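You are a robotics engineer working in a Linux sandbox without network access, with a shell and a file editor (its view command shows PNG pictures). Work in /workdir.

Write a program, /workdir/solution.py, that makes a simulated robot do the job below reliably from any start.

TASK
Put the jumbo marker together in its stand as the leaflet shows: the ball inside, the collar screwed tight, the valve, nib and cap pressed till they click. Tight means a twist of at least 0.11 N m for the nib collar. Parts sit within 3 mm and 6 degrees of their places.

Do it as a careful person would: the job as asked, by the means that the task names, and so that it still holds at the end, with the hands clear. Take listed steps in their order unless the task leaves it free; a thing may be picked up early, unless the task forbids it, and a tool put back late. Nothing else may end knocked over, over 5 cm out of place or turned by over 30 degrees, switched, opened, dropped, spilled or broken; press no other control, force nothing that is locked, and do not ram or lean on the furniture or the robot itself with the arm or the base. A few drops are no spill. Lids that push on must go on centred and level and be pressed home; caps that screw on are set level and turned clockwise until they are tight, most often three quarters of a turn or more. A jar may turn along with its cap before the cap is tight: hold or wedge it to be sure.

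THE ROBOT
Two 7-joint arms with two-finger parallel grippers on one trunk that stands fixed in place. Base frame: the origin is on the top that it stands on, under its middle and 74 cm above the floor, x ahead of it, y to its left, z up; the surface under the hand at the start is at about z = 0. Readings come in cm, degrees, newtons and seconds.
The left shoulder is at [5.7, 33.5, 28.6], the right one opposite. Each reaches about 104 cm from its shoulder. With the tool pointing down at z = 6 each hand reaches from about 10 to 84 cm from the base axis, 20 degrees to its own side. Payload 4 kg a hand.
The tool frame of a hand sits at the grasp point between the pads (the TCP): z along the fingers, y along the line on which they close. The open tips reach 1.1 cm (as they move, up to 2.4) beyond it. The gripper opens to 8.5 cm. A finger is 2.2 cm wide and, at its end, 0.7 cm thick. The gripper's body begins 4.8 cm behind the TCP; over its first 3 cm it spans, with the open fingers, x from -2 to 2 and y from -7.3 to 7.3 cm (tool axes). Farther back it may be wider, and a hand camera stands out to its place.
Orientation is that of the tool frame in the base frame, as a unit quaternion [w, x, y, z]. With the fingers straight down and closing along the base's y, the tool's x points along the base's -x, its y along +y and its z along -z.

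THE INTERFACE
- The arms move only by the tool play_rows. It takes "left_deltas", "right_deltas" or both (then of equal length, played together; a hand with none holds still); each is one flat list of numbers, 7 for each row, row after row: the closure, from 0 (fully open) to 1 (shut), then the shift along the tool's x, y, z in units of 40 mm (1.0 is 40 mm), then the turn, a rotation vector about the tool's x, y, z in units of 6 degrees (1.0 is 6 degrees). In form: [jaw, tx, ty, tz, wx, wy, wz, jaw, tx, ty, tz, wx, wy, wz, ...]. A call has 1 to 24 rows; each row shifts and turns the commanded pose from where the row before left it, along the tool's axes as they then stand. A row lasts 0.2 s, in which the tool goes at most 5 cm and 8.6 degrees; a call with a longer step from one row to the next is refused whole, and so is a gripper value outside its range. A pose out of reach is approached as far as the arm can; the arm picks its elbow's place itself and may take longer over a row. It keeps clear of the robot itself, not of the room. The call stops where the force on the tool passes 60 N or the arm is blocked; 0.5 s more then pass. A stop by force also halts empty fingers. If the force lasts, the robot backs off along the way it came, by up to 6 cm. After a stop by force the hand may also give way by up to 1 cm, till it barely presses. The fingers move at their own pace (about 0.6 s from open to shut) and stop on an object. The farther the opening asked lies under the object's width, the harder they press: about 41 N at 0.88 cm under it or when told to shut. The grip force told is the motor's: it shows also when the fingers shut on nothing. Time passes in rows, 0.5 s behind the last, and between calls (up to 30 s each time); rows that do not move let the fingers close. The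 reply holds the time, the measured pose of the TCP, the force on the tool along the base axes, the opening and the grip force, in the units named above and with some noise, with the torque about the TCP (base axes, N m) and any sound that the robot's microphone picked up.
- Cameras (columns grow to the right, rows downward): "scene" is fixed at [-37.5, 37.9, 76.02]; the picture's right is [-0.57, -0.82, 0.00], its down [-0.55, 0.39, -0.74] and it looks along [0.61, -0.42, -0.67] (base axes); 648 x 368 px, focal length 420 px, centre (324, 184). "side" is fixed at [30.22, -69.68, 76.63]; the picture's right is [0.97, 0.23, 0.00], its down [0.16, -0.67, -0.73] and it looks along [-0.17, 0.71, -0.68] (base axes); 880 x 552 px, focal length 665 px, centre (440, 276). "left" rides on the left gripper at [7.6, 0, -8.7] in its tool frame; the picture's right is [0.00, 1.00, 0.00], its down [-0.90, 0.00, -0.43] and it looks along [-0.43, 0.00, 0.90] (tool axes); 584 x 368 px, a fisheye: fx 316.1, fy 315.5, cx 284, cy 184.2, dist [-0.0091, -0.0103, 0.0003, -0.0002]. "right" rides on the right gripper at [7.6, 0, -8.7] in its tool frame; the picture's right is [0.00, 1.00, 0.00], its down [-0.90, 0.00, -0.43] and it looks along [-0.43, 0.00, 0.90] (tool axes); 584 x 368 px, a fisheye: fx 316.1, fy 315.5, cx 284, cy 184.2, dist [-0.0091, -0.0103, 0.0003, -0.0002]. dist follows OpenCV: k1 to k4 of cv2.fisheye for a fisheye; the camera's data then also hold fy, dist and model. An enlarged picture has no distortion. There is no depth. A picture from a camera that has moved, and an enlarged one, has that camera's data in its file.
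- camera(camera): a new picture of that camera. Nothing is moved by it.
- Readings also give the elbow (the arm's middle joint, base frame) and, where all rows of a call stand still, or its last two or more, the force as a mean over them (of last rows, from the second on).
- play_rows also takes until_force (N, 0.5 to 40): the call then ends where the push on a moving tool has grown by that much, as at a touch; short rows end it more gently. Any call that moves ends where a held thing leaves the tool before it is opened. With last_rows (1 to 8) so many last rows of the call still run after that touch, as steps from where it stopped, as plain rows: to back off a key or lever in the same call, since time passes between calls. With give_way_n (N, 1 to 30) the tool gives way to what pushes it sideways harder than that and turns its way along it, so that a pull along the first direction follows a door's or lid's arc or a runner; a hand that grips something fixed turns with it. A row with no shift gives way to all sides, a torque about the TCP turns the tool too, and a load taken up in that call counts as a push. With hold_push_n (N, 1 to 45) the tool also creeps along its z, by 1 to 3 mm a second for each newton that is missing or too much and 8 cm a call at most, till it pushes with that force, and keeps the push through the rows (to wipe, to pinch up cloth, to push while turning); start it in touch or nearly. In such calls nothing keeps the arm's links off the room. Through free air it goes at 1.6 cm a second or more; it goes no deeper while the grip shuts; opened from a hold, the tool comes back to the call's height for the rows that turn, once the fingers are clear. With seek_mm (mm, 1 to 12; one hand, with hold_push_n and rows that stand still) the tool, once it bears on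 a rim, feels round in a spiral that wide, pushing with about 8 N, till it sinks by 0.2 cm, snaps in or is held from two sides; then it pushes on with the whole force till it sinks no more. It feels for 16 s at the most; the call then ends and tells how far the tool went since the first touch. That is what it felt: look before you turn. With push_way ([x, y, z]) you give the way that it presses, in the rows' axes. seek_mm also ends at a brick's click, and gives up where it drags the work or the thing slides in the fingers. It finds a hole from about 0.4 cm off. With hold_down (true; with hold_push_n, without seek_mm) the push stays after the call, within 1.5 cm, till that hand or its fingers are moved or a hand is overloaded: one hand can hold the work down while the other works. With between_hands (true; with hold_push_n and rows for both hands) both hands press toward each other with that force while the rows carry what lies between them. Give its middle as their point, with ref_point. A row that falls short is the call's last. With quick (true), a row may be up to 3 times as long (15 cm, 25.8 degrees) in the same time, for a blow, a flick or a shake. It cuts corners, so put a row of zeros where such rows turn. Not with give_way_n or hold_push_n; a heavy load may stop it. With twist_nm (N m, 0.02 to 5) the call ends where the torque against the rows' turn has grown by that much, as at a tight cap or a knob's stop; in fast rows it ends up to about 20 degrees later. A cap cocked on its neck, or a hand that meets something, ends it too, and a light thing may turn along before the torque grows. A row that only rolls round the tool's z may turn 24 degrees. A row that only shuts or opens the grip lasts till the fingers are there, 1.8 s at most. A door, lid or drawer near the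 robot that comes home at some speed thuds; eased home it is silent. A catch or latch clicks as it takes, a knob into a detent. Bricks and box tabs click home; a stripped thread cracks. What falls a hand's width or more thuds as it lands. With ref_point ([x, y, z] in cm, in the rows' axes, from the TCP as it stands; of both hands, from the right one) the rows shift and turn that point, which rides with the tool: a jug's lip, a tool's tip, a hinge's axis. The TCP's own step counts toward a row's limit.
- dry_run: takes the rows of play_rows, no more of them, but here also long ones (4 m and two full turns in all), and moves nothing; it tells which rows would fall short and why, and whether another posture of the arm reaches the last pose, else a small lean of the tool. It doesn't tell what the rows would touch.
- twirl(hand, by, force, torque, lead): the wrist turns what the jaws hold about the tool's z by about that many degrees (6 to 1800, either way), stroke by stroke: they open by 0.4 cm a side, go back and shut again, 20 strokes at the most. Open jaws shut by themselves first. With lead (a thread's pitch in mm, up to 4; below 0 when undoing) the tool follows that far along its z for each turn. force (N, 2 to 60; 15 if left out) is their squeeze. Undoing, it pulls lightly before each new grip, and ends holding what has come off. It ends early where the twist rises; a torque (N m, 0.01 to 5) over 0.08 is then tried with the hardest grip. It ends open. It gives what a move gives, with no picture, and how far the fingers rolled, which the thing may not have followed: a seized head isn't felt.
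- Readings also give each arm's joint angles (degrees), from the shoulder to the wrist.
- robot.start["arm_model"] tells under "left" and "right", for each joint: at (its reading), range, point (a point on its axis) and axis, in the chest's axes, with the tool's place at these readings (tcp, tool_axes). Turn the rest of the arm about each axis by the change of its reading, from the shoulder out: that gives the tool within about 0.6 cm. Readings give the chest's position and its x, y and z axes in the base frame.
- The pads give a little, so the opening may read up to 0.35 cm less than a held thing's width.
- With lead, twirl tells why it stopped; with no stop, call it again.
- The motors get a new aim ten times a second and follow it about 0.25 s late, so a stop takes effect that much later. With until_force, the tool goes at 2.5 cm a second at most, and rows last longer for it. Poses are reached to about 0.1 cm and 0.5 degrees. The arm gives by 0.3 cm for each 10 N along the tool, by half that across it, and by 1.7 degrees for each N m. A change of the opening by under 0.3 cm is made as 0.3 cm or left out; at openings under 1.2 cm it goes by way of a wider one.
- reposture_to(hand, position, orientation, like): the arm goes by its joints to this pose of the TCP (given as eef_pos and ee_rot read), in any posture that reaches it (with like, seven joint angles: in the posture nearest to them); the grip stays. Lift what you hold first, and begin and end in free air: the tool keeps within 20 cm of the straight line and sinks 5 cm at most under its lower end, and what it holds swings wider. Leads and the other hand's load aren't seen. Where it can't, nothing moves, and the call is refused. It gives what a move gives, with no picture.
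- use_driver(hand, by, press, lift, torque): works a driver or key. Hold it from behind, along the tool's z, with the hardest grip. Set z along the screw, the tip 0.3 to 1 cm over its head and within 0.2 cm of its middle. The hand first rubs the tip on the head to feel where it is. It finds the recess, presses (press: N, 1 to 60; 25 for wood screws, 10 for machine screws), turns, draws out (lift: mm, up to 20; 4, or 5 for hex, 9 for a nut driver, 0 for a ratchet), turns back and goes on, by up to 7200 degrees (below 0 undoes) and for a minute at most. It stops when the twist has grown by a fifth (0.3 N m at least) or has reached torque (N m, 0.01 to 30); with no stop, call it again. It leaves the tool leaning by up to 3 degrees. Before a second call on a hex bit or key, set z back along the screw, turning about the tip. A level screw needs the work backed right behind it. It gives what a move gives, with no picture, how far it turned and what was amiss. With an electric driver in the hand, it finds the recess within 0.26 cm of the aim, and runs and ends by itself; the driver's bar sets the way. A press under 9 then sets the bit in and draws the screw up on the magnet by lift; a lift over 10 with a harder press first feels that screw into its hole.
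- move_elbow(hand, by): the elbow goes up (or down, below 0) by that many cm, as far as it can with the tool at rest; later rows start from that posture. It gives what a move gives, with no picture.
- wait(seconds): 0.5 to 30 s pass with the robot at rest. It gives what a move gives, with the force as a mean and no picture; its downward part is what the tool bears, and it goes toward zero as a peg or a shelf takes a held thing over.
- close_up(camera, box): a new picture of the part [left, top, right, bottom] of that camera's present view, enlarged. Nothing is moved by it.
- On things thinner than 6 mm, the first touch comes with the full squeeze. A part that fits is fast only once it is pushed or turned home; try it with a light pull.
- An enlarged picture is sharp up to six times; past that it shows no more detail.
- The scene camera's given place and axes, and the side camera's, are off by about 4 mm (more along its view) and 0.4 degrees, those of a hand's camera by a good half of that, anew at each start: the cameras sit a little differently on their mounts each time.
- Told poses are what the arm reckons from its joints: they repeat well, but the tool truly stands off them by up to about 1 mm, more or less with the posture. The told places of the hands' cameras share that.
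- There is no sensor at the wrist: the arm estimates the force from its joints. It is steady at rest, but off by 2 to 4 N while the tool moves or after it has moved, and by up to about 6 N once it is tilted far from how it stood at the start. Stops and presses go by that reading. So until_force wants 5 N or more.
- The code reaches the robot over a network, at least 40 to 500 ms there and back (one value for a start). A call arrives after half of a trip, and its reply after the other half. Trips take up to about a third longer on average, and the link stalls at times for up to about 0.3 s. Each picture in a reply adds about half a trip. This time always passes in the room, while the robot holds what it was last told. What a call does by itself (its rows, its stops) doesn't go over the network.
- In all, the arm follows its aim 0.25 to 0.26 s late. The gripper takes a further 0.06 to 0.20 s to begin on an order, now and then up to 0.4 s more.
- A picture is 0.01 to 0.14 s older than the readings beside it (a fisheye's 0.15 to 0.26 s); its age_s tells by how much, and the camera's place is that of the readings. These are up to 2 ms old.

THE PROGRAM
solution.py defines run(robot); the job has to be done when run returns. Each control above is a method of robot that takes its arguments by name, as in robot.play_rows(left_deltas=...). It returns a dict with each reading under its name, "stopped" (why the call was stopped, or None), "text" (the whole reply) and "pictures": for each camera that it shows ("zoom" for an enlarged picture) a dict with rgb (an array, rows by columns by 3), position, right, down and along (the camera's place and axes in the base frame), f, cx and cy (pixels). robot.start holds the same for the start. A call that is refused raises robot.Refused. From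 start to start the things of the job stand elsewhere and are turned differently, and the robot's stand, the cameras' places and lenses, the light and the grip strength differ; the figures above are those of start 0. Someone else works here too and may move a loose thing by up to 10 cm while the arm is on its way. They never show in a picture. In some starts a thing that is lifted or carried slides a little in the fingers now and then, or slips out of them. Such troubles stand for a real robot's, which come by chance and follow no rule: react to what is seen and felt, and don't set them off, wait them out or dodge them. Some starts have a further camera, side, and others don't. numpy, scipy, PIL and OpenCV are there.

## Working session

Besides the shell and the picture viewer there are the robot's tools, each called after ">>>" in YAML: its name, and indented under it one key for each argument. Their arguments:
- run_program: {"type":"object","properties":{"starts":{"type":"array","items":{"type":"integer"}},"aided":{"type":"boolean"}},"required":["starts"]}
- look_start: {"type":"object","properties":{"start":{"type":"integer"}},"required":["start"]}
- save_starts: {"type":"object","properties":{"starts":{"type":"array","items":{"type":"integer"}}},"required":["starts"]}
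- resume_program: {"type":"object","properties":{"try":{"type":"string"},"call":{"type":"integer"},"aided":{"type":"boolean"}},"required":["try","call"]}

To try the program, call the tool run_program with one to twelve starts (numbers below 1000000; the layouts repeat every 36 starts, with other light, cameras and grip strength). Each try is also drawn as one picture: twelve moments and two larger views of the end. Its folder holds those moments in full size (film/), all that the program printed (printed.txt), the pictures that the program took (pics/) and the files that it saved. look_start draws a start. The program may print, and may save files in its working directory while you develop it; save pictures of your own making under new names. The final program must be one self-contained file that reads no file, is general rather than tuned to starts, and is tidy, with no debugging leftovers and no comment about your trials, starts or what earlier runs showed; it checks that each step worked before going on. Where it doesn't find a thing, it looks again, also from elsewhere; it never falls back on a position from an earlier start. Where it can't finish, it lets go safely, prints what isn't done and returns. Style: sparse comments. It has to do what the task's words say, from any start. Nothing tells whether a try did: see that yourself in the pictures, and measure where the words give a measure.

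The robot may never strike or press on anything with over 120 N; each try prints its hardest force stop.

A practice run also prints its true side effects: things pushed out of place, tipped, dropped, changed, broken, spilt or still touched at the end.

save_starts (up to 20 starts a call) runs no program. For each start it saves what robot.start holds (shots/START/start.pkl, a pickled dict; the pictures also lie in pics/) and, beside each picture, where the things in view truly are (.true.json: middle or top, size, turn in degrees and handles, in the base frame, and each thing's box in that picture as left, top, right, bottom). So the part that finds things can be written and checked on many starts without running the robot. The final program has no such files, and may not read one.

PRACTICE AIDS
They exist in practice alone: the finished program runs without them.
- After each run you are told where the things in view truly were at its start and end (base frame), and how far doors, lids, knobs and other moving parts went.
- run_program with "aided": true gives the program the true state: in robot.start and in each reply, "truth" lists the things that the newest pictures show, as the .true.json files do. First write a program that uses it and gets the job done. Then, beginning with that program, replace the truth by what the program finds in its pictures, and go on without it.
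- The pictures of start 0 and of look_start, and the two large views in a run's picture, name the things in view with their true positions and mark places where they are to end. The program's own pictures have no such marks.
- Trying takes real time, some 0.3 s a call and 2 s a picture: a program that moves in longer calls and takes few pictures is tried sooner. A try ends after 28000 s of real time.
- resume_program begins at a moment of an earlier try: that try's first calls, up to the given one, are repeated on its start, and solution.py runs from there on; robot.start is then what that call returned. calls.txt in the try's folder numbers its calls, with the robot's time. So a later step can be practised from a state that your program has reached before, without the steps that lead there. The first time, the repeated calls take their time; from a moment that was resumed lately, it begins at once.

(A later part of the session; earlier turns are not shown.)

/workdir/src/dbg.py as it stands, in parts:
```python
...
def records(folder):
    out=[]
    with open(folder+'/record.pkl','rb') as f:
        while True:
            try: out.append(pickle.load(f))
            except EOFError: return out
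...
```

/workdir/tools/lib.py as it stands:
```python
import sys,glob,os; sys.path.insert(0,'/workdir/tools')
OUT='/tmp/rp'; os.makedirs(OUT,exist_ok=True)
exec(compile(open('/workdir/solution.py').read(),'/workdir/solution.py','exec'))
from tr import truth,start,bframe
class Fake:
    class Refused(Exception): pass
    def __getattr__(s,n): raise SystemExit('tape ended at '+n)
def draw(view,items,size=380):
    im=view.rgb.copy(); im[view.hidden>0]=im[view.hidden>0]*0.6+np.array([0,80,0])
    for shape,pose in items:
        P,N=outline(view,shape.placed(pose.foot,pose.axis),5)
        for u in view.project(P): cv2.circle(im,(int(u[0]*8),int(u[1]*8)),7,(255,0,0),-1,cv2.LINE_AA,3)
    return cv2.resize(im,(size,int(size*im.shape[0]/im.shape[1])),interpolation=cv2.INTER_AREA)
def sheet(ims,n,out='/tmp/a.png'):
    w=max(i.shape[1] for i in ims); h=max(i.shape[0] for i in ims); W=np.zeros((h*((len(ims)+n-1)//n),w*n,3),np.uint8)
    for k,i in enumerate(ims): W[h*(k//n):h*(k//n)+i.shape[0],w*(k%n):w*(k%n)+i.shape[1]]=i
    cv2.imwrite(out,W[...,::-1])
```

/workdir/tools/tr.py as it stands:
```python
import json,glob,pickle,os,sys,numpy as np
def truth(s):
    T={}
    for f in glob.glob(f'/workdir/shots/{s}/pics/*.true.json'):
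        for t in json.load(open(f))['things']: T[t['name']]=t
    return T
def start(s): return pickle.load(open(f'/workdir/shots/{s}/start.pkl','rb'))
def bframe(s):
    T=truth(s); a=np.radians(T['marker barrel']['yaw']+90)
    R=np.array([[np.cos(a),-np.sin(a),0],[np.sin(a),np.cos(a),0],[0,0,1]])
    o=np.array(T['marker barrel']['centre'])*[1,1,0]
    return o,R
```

```bash
cd /workdir; cp solution.py old/sol_026.py; grep -n -v -E '^survey' runs/026_start144/log.txt | head -90 | cut -c1-260
```

```text
1:travel left [21.   19.1  31.77] [-0.23 -0.05 -0.97] [ 29.  -7.   0. 113.  -9.  85. 140.] 1.17 1 True
2:travel right [27.16 -8.21 31.77] [-0.23 -0.05 -0.97] [ 43.  11.  -0.  93.  -7.  87. 151.] 0.5 1 True
3:room [17.87  4.33 12.28] 0.8 [41.18 13.87 12.95] 0.66
4:marker [17.87  4.3   6.5 ] 0.71 [17.87  4.33  6.52] 0.78 ('barrel', [17.8, 4.3, 7.4], 'tilt', 0)
5:ball [21.72 20.46  3.08] 0.87 ('ball', [21.6, 20.5, 2.9], 'tilt', 0)
10:options ball [('left', []), ('right', [1.4, 1.5])]
11:  #19 play r t 21.1 [27.19, -8.23, 31.74] F [0.0, 0.5, 1.2] gap 2.65 0.1  
12:travel left [36.06 43.94 36.  ] [-0. -0. -1.] [-19.   1.   1.  96.  -0.  83. 110.] -7.43 1 True
13:travel right [21.72 20.46  9.46] [-0. -0. -1.] [73. 45. -0. 79.  0. 55. 31.] 2.87 1 True
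14:grip ball right [21.72 20.46  4.96] axis in tool [ 0.  0. -1.] z [-0. -0. -1.] way [0. 0. 1.] 2.6 0.0
15:ball [21.62 20.56  3.08] 0.87 ('ball', [21.6, 20.5, 2.9], 'tilt', 0)
16:  #25 play r t 34.1 [21.62, 20.59, 7.96] F [0.0, -0.4, 0.6] gap 2.65 0.0  
17:  #26 play r t 38.8 [21.58, 20.53, 4.98] F [-0.2, 1.5, 1.3] gap 2.65 0.1 {'until_force': 8} 
18:  #27 play r t 40.0 [21.61, 20.63, 4.99] F [-0.4, 1.0, 0.6] gap 1.2 37.9  
19:  #28 play r t 42.1 [21.61, 20.61, 9.47] F [0.7, -0.1, -1.3] gap 1.2 38.0  
20:travel right [17.87  4.33 19.39] [-0. -0. -1.] [ 72.  19.  -0. 107.   0.  55.  18.] 0.79 1 True
21:glance [0.01 0.07 0.  ] 0.02 0.83
22:ball in hand [-0.05 -0.    2.09] [-0.07 -0.01  2.09] [17.88  4.27 17.33] ('ball', [17.9, 4.2, 17.3], 'tilt', 1)
23:  #32 play r t 46.8 [17.86, 4.4, 16.64] F [0.6, 0.0, -0.6] gap 1.2 37.4  
24:  #33 play r t 47.7 [17.87, 4.44, 16.73] F [0.4, 0.0, -0.5] gap 1.2 37.4  
25:  #34 play r t 49.7 [17.9, 4.51, 15.75] F [0.9, -0.7, -0.8] gap 1.2 37.9 {'until_force': 8} 
26:drop [17.9   4.47 13.06] ('ball', [17.9, 4.4, 13.7], 'tilt', 1) ('barrel', [17.8, 4.3, 7.4], 'tilt', 0)
27:  #35 play r t 50.8 [17.9, 4.51, 15.77] F [0.7, -0.5, -0.5] gap 2.44 0.1  ['heard: thud']
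28:  #36 play r t 52.1 [17.92, 4.48, 20.23] F [0.0, 1.1, -1.5] gap 2.44 0.1  
29:  #37 play r t 53.6 [17.91, 4.43, 20.25] F [0.0, 1.0, -1.0] gap 8.53 0.1  
30:travel right [14.09  0.6  21.77] [ 0.16  0.16 -0.97] [ 83.   5.  -1. 122.  12.  44. -47.] 1.08 1 True
31:inside [0.1 0.1 0. ] 0.87 ('ball', [17.9, 4.5, 2.8], 'tilt', 2)
32:travel right [ 37.99 -33.    36.  ] [-0. -0. -1.] [ -0.   1.   0.  96.  -0.  83. -90.] -7.25 1 True
33:travel left [ 6.58 21.44  9.8 ] [-0.65  0.43 -0.62] [ 17.  54. -47. 129.  13.  59. 152.] 1.74 1 True
34:travel left [-7.19 22.22  7.1 ] [ 0.76 -0.19 -0.62] [  12.  -51. -147.  121.    2.   58.  157.] 2.83 1 True
35:inspect valve [ 3.14 21.88  0.95] [-0.4  -0.91  0.11] 0.94 0.93 ('valve', [3.1, 21.9, 1.0], 'tilt', 83)
36:options valve [('left', []), ('right', [6.3, 6.4])]
37:  #50 play r t 80.6 [37.97, -32.96, 36.0] F [0.6, 2.0, -0.6] gap 2.56 0.1  
38:#54 reposture_to REFUSED it found no way there; nothing moved
39:#56 reposture_to REFUSED it found no way there; nothing moved
40:#58 reposture_to REFUSED it found no way there; nothing moved
41:#60 reposture_to REFUSED it found no way there; nothing moved
42:#61 reposture_to REFUSED it found no way there; nothing moved
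43:#63 reposture_to REFUSED it found no way there; nothing moved
44:#64 reposture_to REFUSED it found no way there; nothing moved
45:  #65 play l t 94.7 [-12.4, 2.42, 58.87] F [-1.1, 4.7, 2.0] gap 8.53 0.2  
46:#66 reposture_to REFUSED it found no way there; nothing moved
47:#67 reposture_to REFUSED it found no way there; nothing moved
48:  #68 play l t 95.9 [-12.35, 2.37, 58.84] F [0.3, 4.0, 1.4] gap 8.53 0.1  
49:#69 reposture_to REFUSED it found no way there; nothing moved
50:#70 reposture_to REFUSED it found no way there; nothing moved
51:  #71 play l t 97.2 [-12.28, 2.44, 58.86] F [-0.7, 4.3, 1.5] gap 8.53 0.1  
52:#72 reposture_to REFUSED it found no way there; nothing moved
53:#73 reposture_to REFUSED it found no way there; nothing moved
54:  #74 play l t 100.6 [-12.3, 2.45, 58.87] F [-0.4, 4.8, -0.4] gap 8.53 0.1  
55:#75 reposture_to REFUSED it found no way there; nothing moved
56:#76 reposture_to REFUSED it found no way there; nothing moved
57:#77 reposture_to REFUSED it found no way there; nothing moved
58:  #78 play l t 102.0 [-12.31, 2.45, 58.87] F [-0.5, 4.7, -0.2] gap 8.53 0.0  ["left hand out of reach, approached as far as the arm can: row 1 (row 1: the arm would meet the robot's body; short by 0.8 cm and 2.0 degrees)"]
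59:#79 reposture_to REFUSED it found no way there; nothing moved
60:#80 reposture_to REFUSED it found no way there; nothing moved
61:  #81 play l t 103.3 [-12.31, 2.45, 58.87] F [-0.5, 4.8, -0.2] gap 8.53 0.1  
62:#82 reposture_to REFUSED it found no way there; nothing moved
63:#83 reposture_to REFUSED it found no way there; nothing moved
64:  #84 play l t 104.5 [-12.31, 2.45, 58.87] F [-0.3, 4.8, -0.1] gap 8.53 0.0  
65:#85 reposture_to REFUSED it found no way there; nothing moved
66:#86 reposture_to REFUSED it found no way there; nothing moved
67:  #87 play l t 105.8 [-12.31, 2.45, 58.87] F [-0.4, 4.7, -0.2] gap 8.53 0.1  
68:#88 reposture_to REFUSED it found no way there; nothing moved
69:#89 reposture_to REFUSED it found no way there; nothing moved
70:  #90 play l t 107.0 [-12.31, 2.45, 58.87] F [-0.4, 4.7, -0.2] gap 8.53 0.1  
71:#91 reposture_to REFUSED it found no way there; nothing moved
72:#92 reposture_to REFUSED it found no way there; nothing moved
73:  #93 play l t 108.3 [-12.31, 2.45, 58.87] F [-0.6, 4.8, -0.2] gap 8.53 0.1  
74:#94 reposture_to REFUSED it found no way there; nothing moved
75:#95 reposture_to REFUSED it found no way there; nothing moved
76:  #96 play l t 109.5 [-12.31, 2.45, 58.87] F [-0.4, 4.8, 0.0] gap 8.53 0.1  
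77:#97 reposture_to REFUSED it found no way there; nothing moved
78:#98 reposture_to REFUSED it found no way there; nothing moved
79:  #99 play l t 110.8 [-12.31, 2.45, 58.87] F [-0.4, 4.9, -0.2] gap 8.53 0.1  
80:#100 reposture_to REFUSED it found no way there; nothing moved
81:#101 reposture_to REFUSED it found no way there; nothing moved
82:  #102 play l t 112.0 [-12.31, 2.45, 58.87] F [-0.4, 5.0, -0.1] gap 8.53 0.0  
83:#103 reposture_to REFUSED it found no way there; nothing moved
84:#104 reposture_to REFUSED it found no way there; nothing moved
85:  #105 play l t 113.3 [-12.31, 2.45, 58.87] F [-0.2, 4.6, -0.2] gap 8.53 0.0  
86:#106 reposture_to REFUSED it found no way there; nothing moved
87:#107 reposture_to REFUSED it found no way there; nothing moved
88:  #108 play l t 114.5 [-12.31, 2.45, 58.87] F [-0.4, 4.8, -0.3] gap 8.53 0.0  
89:#109 reposture_to REFUSED it found no way there; nothing moved
90:#110 reposture_to REFUSED it found no way there; nothing moved
91:  #111 play l t 115.8 [-12.31, 2.45, 58.87] F [-0.2, 4.9, -0.3] gap 8.53 0.1  
92:#112 reposture_to REFUSED it found no way there; nothing moved
93:#113 reposture_to REFUSED it found no way there; nothing moved
94:  #114 play l t 117.0 [-12.31, 2.45, 58.87] F [-0.4, 4.9, -0.3] gap 8.53 0.1  
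```

```bash
cd /workdir && grep -n -E 'REFUSED' runs/026_*/log.txt | cut -c1-220 | awk -F: '{c[$1]++; if (c[$1]<4) print}' ; grep -n -B6 -A3 TROUBLE runs/026_start149/log.txt | cut -c1-300
```

```text
runs/026_start144/log.txt:38:#54 reposture_to REFUSED it found no way there; nothing moved
runs/026_start144/log.txt:39:#56 reposture_to REFUSED it found no way there; nothing moved
runs/026_start144/log.txt:40:#58 reposture_to REFUSED it found no way there; nothing moved
runs/026_start149/log.txt:205:#266 reposture_to REFUSED it found no way there; nothing moved
runs/026_start149/log.txt:206:#268 reposture_to REFUSED it found no way there; nothing moved
runs/026_start149/log.txt:207:#271 reposture_to REFUSED it found no way there; nothing moved
runs/026_start153/log.txt:231:#311 reposture_to REFUSED it found no way there; nothing moved
runs/026_start153/log.txt:232:#313 reposture_to REFUSED it found no way there; nothing moved
runs/026_start153/log.txt:233:#315 reposture_to REFUSED it found no way there; nothing moved
runs/026_start157/log.txt:107:#129 reposture_to REFUSED it found no way there; nothing moved
runs/026_start158/log.txt:134:#187 reposture_to REFUSED it found no way there; nothing moved
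runs/026_start158/log.txt:135:#188 reposture_to REFUSED it found no way there; nothing moved
runs/026_start158/log.txt:181:#250 reposture_to REFUSED it found no way there; nothing moved
runs/026_start172/log.txt:164:#211 reposture_to REFUSED it found no way there; nothing moved
runs/026_start172/log.txt:165:#213 reposture_to REFUSED it found no way there; nothing moved
runs/026_start172/log.txt:183:#250 reposture_to REFUSED it found no way there; nothing moved
209-#275 reposture_to REFUSED it found no way there; nothing moved
210-#277 reposture_to REFUSED it found no way there; nothing moved
211-  #278 play l t 607.5 [31.17, -4.23, 37.44] F [-0.5, 2.4, 0.5] gap 8.52 0.0  
212-#279 reposture_to REFUSED it found no way there; nothing moved
213-  #281 repo l t 611.4 [29.09, -13.02, 33.22] F [3.6, 4.9, 9.3] gap 8.56 0.0  ['stops so far: 1', 'stopped (right hand): the arm was blocked (hand on the other arm); the commanded pose is now the measured one']
214-travel left [11.75  3.45 30.26] [ 0.51 -0.4  -0.76] [ 36. -25. -57. 129.  19.  42. 148.] 2.34 2 False
215:TROUBLE the left arm was stopped on its way
216-  #282 repo r t 614.1 [33.34, -24.51, 10.06] F [-1.6, 0.9, 0.5] gap 2.76 43.5  ['stops so far: 1']
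217-  #283 repo r t 617.0 [26.6, -40.53, 36.02] F [-0.5, 1.0, 0.3] gap 2.76 44.0  ['stops so far: 1']
218-travel right [ 26.67 -40.52  36.  ] [-0. -0. -1.] [-20. -13.   0. 108.   0.  85. 110.] -7.21 2 True
```

```bash
cd /workdir && sed -n 192,222p runs/026_start149/log.txt | cut -c1-300; cat > /tmp/a.py <<'EOF'
exec(open('/workdir/tools/lib.py').read())
rec=records('/workdir/runs/026_start149')
for i in range(258,283):
    n,k,r=rec[i]
    if n=='reposture_to':
        h=k['hand']
        print(i,h,np.round(k['like']),np.round(k['position'],1), 'REFUSED' if isinstance(r,str) else (r['time_s'],np.round(r[h+'_joint angles']),r[h+'_eef_pos']))
    elif n=='play_rows':
        h='left' if 'left_deltas' in k else 'right'
        print(i,h,'rows',r['time_s'],np.round(r[h+'_joint angles']),r[h+'_eef_pos'])
print(rec[281][2]['text'])
EOF
python3 /tmp/a.py
```

```text
options cap [('left', [4.1, 4.2]), ('right', [3.9, 4.5])]
  #249 play r t 542.4 [26.67, -40.48, 36.02] F [-1.3, 1.2, 1.1] gap 3.68 0.0  
travel left [26.67 40.52 36.  ] [-0. -0. -1.] [-20. -13.   0. 108.   0.  85. 110.] -7.02 1 True
travel right [22.62  6.32  8.59] [-0.34 -0.05 -0.94] [ 45.  42. -18.  95.  -4.  56. -49.] 5.02 1 True
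grip cap right [22.62  6.32  4.09] axis in tool [ 0.94  0.   -0.34] z [-0.34 -0.05 -0.94] way [0. 0. 1.] 3.7 0.96
glance [0.03 0.16 0.  ] 0.16 0.93
  #255 play r t 553.0 [22.68, 6.48, 7.1] F [-0.8, -0.1, 2.2] gap 3.68 0.1  
  #256 play r t 557.6 [22.62, 6.44, 4.07] F [-1.4, 0.6, 1.9] gap 3.68 0.0 {'until_force': 8} 
  #257 play r t 558.7 [22.63, 6.44, 4.08] F [-1.0, 0.7, 2.3] gap 2.76 43.7  
  #258 play r t 560.7 [22.69, 6.46, 8.66] F [-1.1, -0.4, -0.3] gap 2.76 44.3  
travel right [19.67 -1.01 24.12] [-0.76  0.55 -0.34] [ -3.  43. -36. 114. -41.  70. 141.] 1.61 2 True
travel left [27.74 10.14 19.48] [-0.65 -0.73 -0.22] [-20.  55. -30. 111. -35.  75. 149.] 1.25 1 True
  crown [ 0.05 -0.01 -0.04] 0.9
#266 reposture_to REFUSED it found no way there; nothing moved
#268 reposture_to REFUSED it found no way there; nothing moved
#271 reposture_to REFUSED it found no way there; nothing moved
#273 reposture_to REFUSED it found no way there; nothing moved
#275 reposture_to REFUSED it found no way there; nothing moved
#277 reposture_to REFUSED it found no way there; nothing moved
  #278 play l t 607.5 [31.17, -4.23, 37.44] F [-0.5, 2.4, 0.5] gap 8.52 0.0  
#279 reposture_to REFUSED it found no way there; nothing moved
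  #281 repo l t 611.4 [29.09, -13.02, 33.22] F [3.6, 4.9, 9.3] gap 8.56 0.0  ['stops so far: 1', 'stopped (right hand): the arm was blocked (hand on the other arm); the commanded pose is now the measured one']
travel left [11.75  3.45 30.26] [ 0.51 -0.4  -0.76] [ 36. -25. -57. 129.  19.  42. 148.] 2.34 2 False
TROUBLE the left arm was stopped on its way
  #282 repo r t 614.1 [33.34, -24.51, 10.06] F [-1.6, 0.9, 0.5] gap 2.76 43.5  ['stops so far: 1']
  #283 repo r t 617.0 [26.6, -40.53, 36.02] F [-0.5, 1.0, 0.3] gap 2.76 44.0  ['stops so far: 1']
travel right [ 26.67 -40.52  36.  ] [-0. -0. -1.] [-20. -13.   0. 108.   0.  85. 110.] -7.21 2 True
  #284 repo l t 619.7 [41.85, -4.42, 33.64] F [0.0, 1.9, -0.8] gap 8.52 0.1  ['stops so far: 1']
  #285 repo l t 622.4 [35.38, 8.49, 33.82] F [0.8, -0.3, -0.6] gap 8.52 0.1  ['stops so far: 1']
  #286 repo l t 625.1 [13.49, 13.6, 31.83] F [0.5, -0.5, 0.5] gap 8.52 0.0  ['stops so far: 1']
travel left [13.49 13.61 31.77] [ 0.23  0.01 -0.97] [  4. -31. -45. 117. -12.  77. -47.] 1.49 1 True
258 right rows 560.7 [ 46.  42. -17.  95.  -5.  57. -48.] [22.69, 6.46, 8.66]
259 right [ 25.  40. -37.  83. -21.  52.  33.] [29.8 20.6 25.3] (565.6, array([ 24.,  40., -38.,  83., -20.,  52.,  32.]), [29.8, 20.62, 25.33])
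260 right [  4.  37. -57.  70. -37.  48. 114.] [41.3 23.  51.8] (570.5, array([  4.,  37., -58.,  71., -37.,  48., 114.]), [41.33, 23.05, 51.8])
261 right [  0.  40. -47.  92. -39.  59. 128.] [32.6 12.3 31.5] (572.2, array([ -0.,  41., -48.,  92., -38.,  58., 127.]), [32.55, 12.23, 31.5])
262 right [ -3.  43. -36. 114. -41.  70. 141.] [19.7 -1.  24.1] (573.9, array([ -4.,  44., -37., 114., -41.,  69., 140.]), [19.6, -1.05, 24.1])
263 left [-20.  21. -15. 109. -18.  80. 130.] [30.9 25.6 23.2] (576.4, array([-20.,  21., -15., 109., -18.,  80., 129.]), [30.84, 25.53, 23.27])
264 left [-20.  55. -30. 111. -35.  75. 149.] [27.7 10.1 19.5] (578.6, array([-21.,  55., -32., 111., -35.,  74., 148.]), [27.73, 10.12, 19.46])
266 left [-41.  79. -48. 126. -61.  98. 118.] [32.9 20.1 43. ] REFUSED
267 left [-31.  67. -40. 118. -48.  86. 133.] [27.4 11.  32.1] (581.9, array([ -3.,  57.,   0., 120., -55., 115., 155.]), [27.45, 11.0, 32.09])
268 left [-41.  79. -48. 126. -61.  98. 118.] [32.9 20.1 43. ] REFUSED
269 left [-22.  68. -24. 123. -58. 107. 136.] [30.1 13.4 35.7] (600.4, array([ -16.,   66.,  -15.,  123.,  122., -114.,  -39.]), [30.12, 13.31, 35.72])
270 left [-41.  79. -48. 126. -61.  98. 118.] [32.9 20.1 43. ] (601.8, array([ -30.,   70.,  -32.,  126.,  118., -116.,  -53.]), [32.92, 20.07, 43.04])
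271 left [-13.  46. -38. 127.  93. -76.  -3.] [31.1 -4.2 37.4] REFUSED
272 left [-22.  58. -35. 126. 105. -96. -28.] [32.   6.2 41. ] (603.9, array([-22.,  58., -36., 126., 106., -95., -28.]), [31.99, 6.2, 40.95])
273 left [-13.  46. -38. 127.  93. -76.  -3.] [31.1 -4.2 37.4] REFUSED
274 left [-18.  52. -37. 126.  99. -85. -16.] [31.5  0.5 39.2] (605.4, array([-18.,  52., -37., 126., 100., -85., -16.]), [31.53, 0.53, 39.23])
275 left [-13.  46. -38. 127.  93. -76.  -3.] [31.1 -4.2 37.4] REFUSED
276 left [-16.  49. -38. 127.  96. -81.  -9.] [31.3 -2.  38.3] (606.5, array([-16.,  50., -38., 126.,  96., -81.,  -9.]), [31.32, -2.0, 38.31])
277 left [-13.  46. -38. 127.  93. -76.  -3.] [31.1 -4.2 37.4] REFUSED
278 left rows 607.5 [-14.  46. -38. 127.  93. -76.  -3.] [31.17, -4.23, 37.44]
279 left [  3.  22. -44. 128.  68. -37.  47.] [ 28.9 -14.3  32.3] REFUSED
280 left [ -5.  34. -41. 127.  81. -56.  22.] [ 30.3 -11.   34.2] (609.6, array([ -7.,  33., -42., 125.,  86., -56.,  15.]), [30.52, -10.27, 34.69])
281 left [  3.  22. -44. 128.  68. -37.  47.] [ 28.9 -14.3  32.3] (611.4, array([ -3.,  22., -47., 125.,  83., -38.,  28.]), [29.09, -13.02, 33.22])
282 right [  8.  27.   1. 121. -14.  48. 153.] [ 33.3 -24.5  10. ] (614.1, array([  7.,  27.,   1., 121., -13.,  48., 153.]), [33.34, -24.51, 10.06])
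time_s: 611.4
left_eef_pos: [29.09, -13.02, 33.22]
left_ee_rot: [-0.14, -0.137, 0.814, -0.546]
left_contact_force: [3.6, 4.9, 9.3]
left_moment: [0.17, 0.18, -0.27]
left_finger_gap: 8.56
left_grip_force: 0.0
left_joint angles: [-2.7, 22.4, -46.7, 124.8, 82.6, -38.3, 28.4]
left_elbow: [21.5, 34.51, 67.69]
right_eef_pos: [19.04, -4.97, 20.88]
right_ee_rot: [-0.559, 0.215, 0.775, 0.201]
right_contact_force: [-4.3, -2.0, -8.1]
right_moment: [0.86, 0.29, -0.37]
right_finger_gap: 2.76
right_grip_force: 44.3
right_joint angles: [-9.3, 50.0, -37.4, 117.3, -35.1, 67.5, 149.2]
right_elbow: [37.39, -38.8, 55.9]
chest position: [0.0, -0.0, 28.58]
chest axes: [[1.0, 0.0, 0.0], [0.0, 1.0, -0.0001], [0.0, 0.0001, 1.0]]
stops so far: 1
stopped (right hand): the arm was blocked (hand on the other arm); the commanded pose is now the measured one
```

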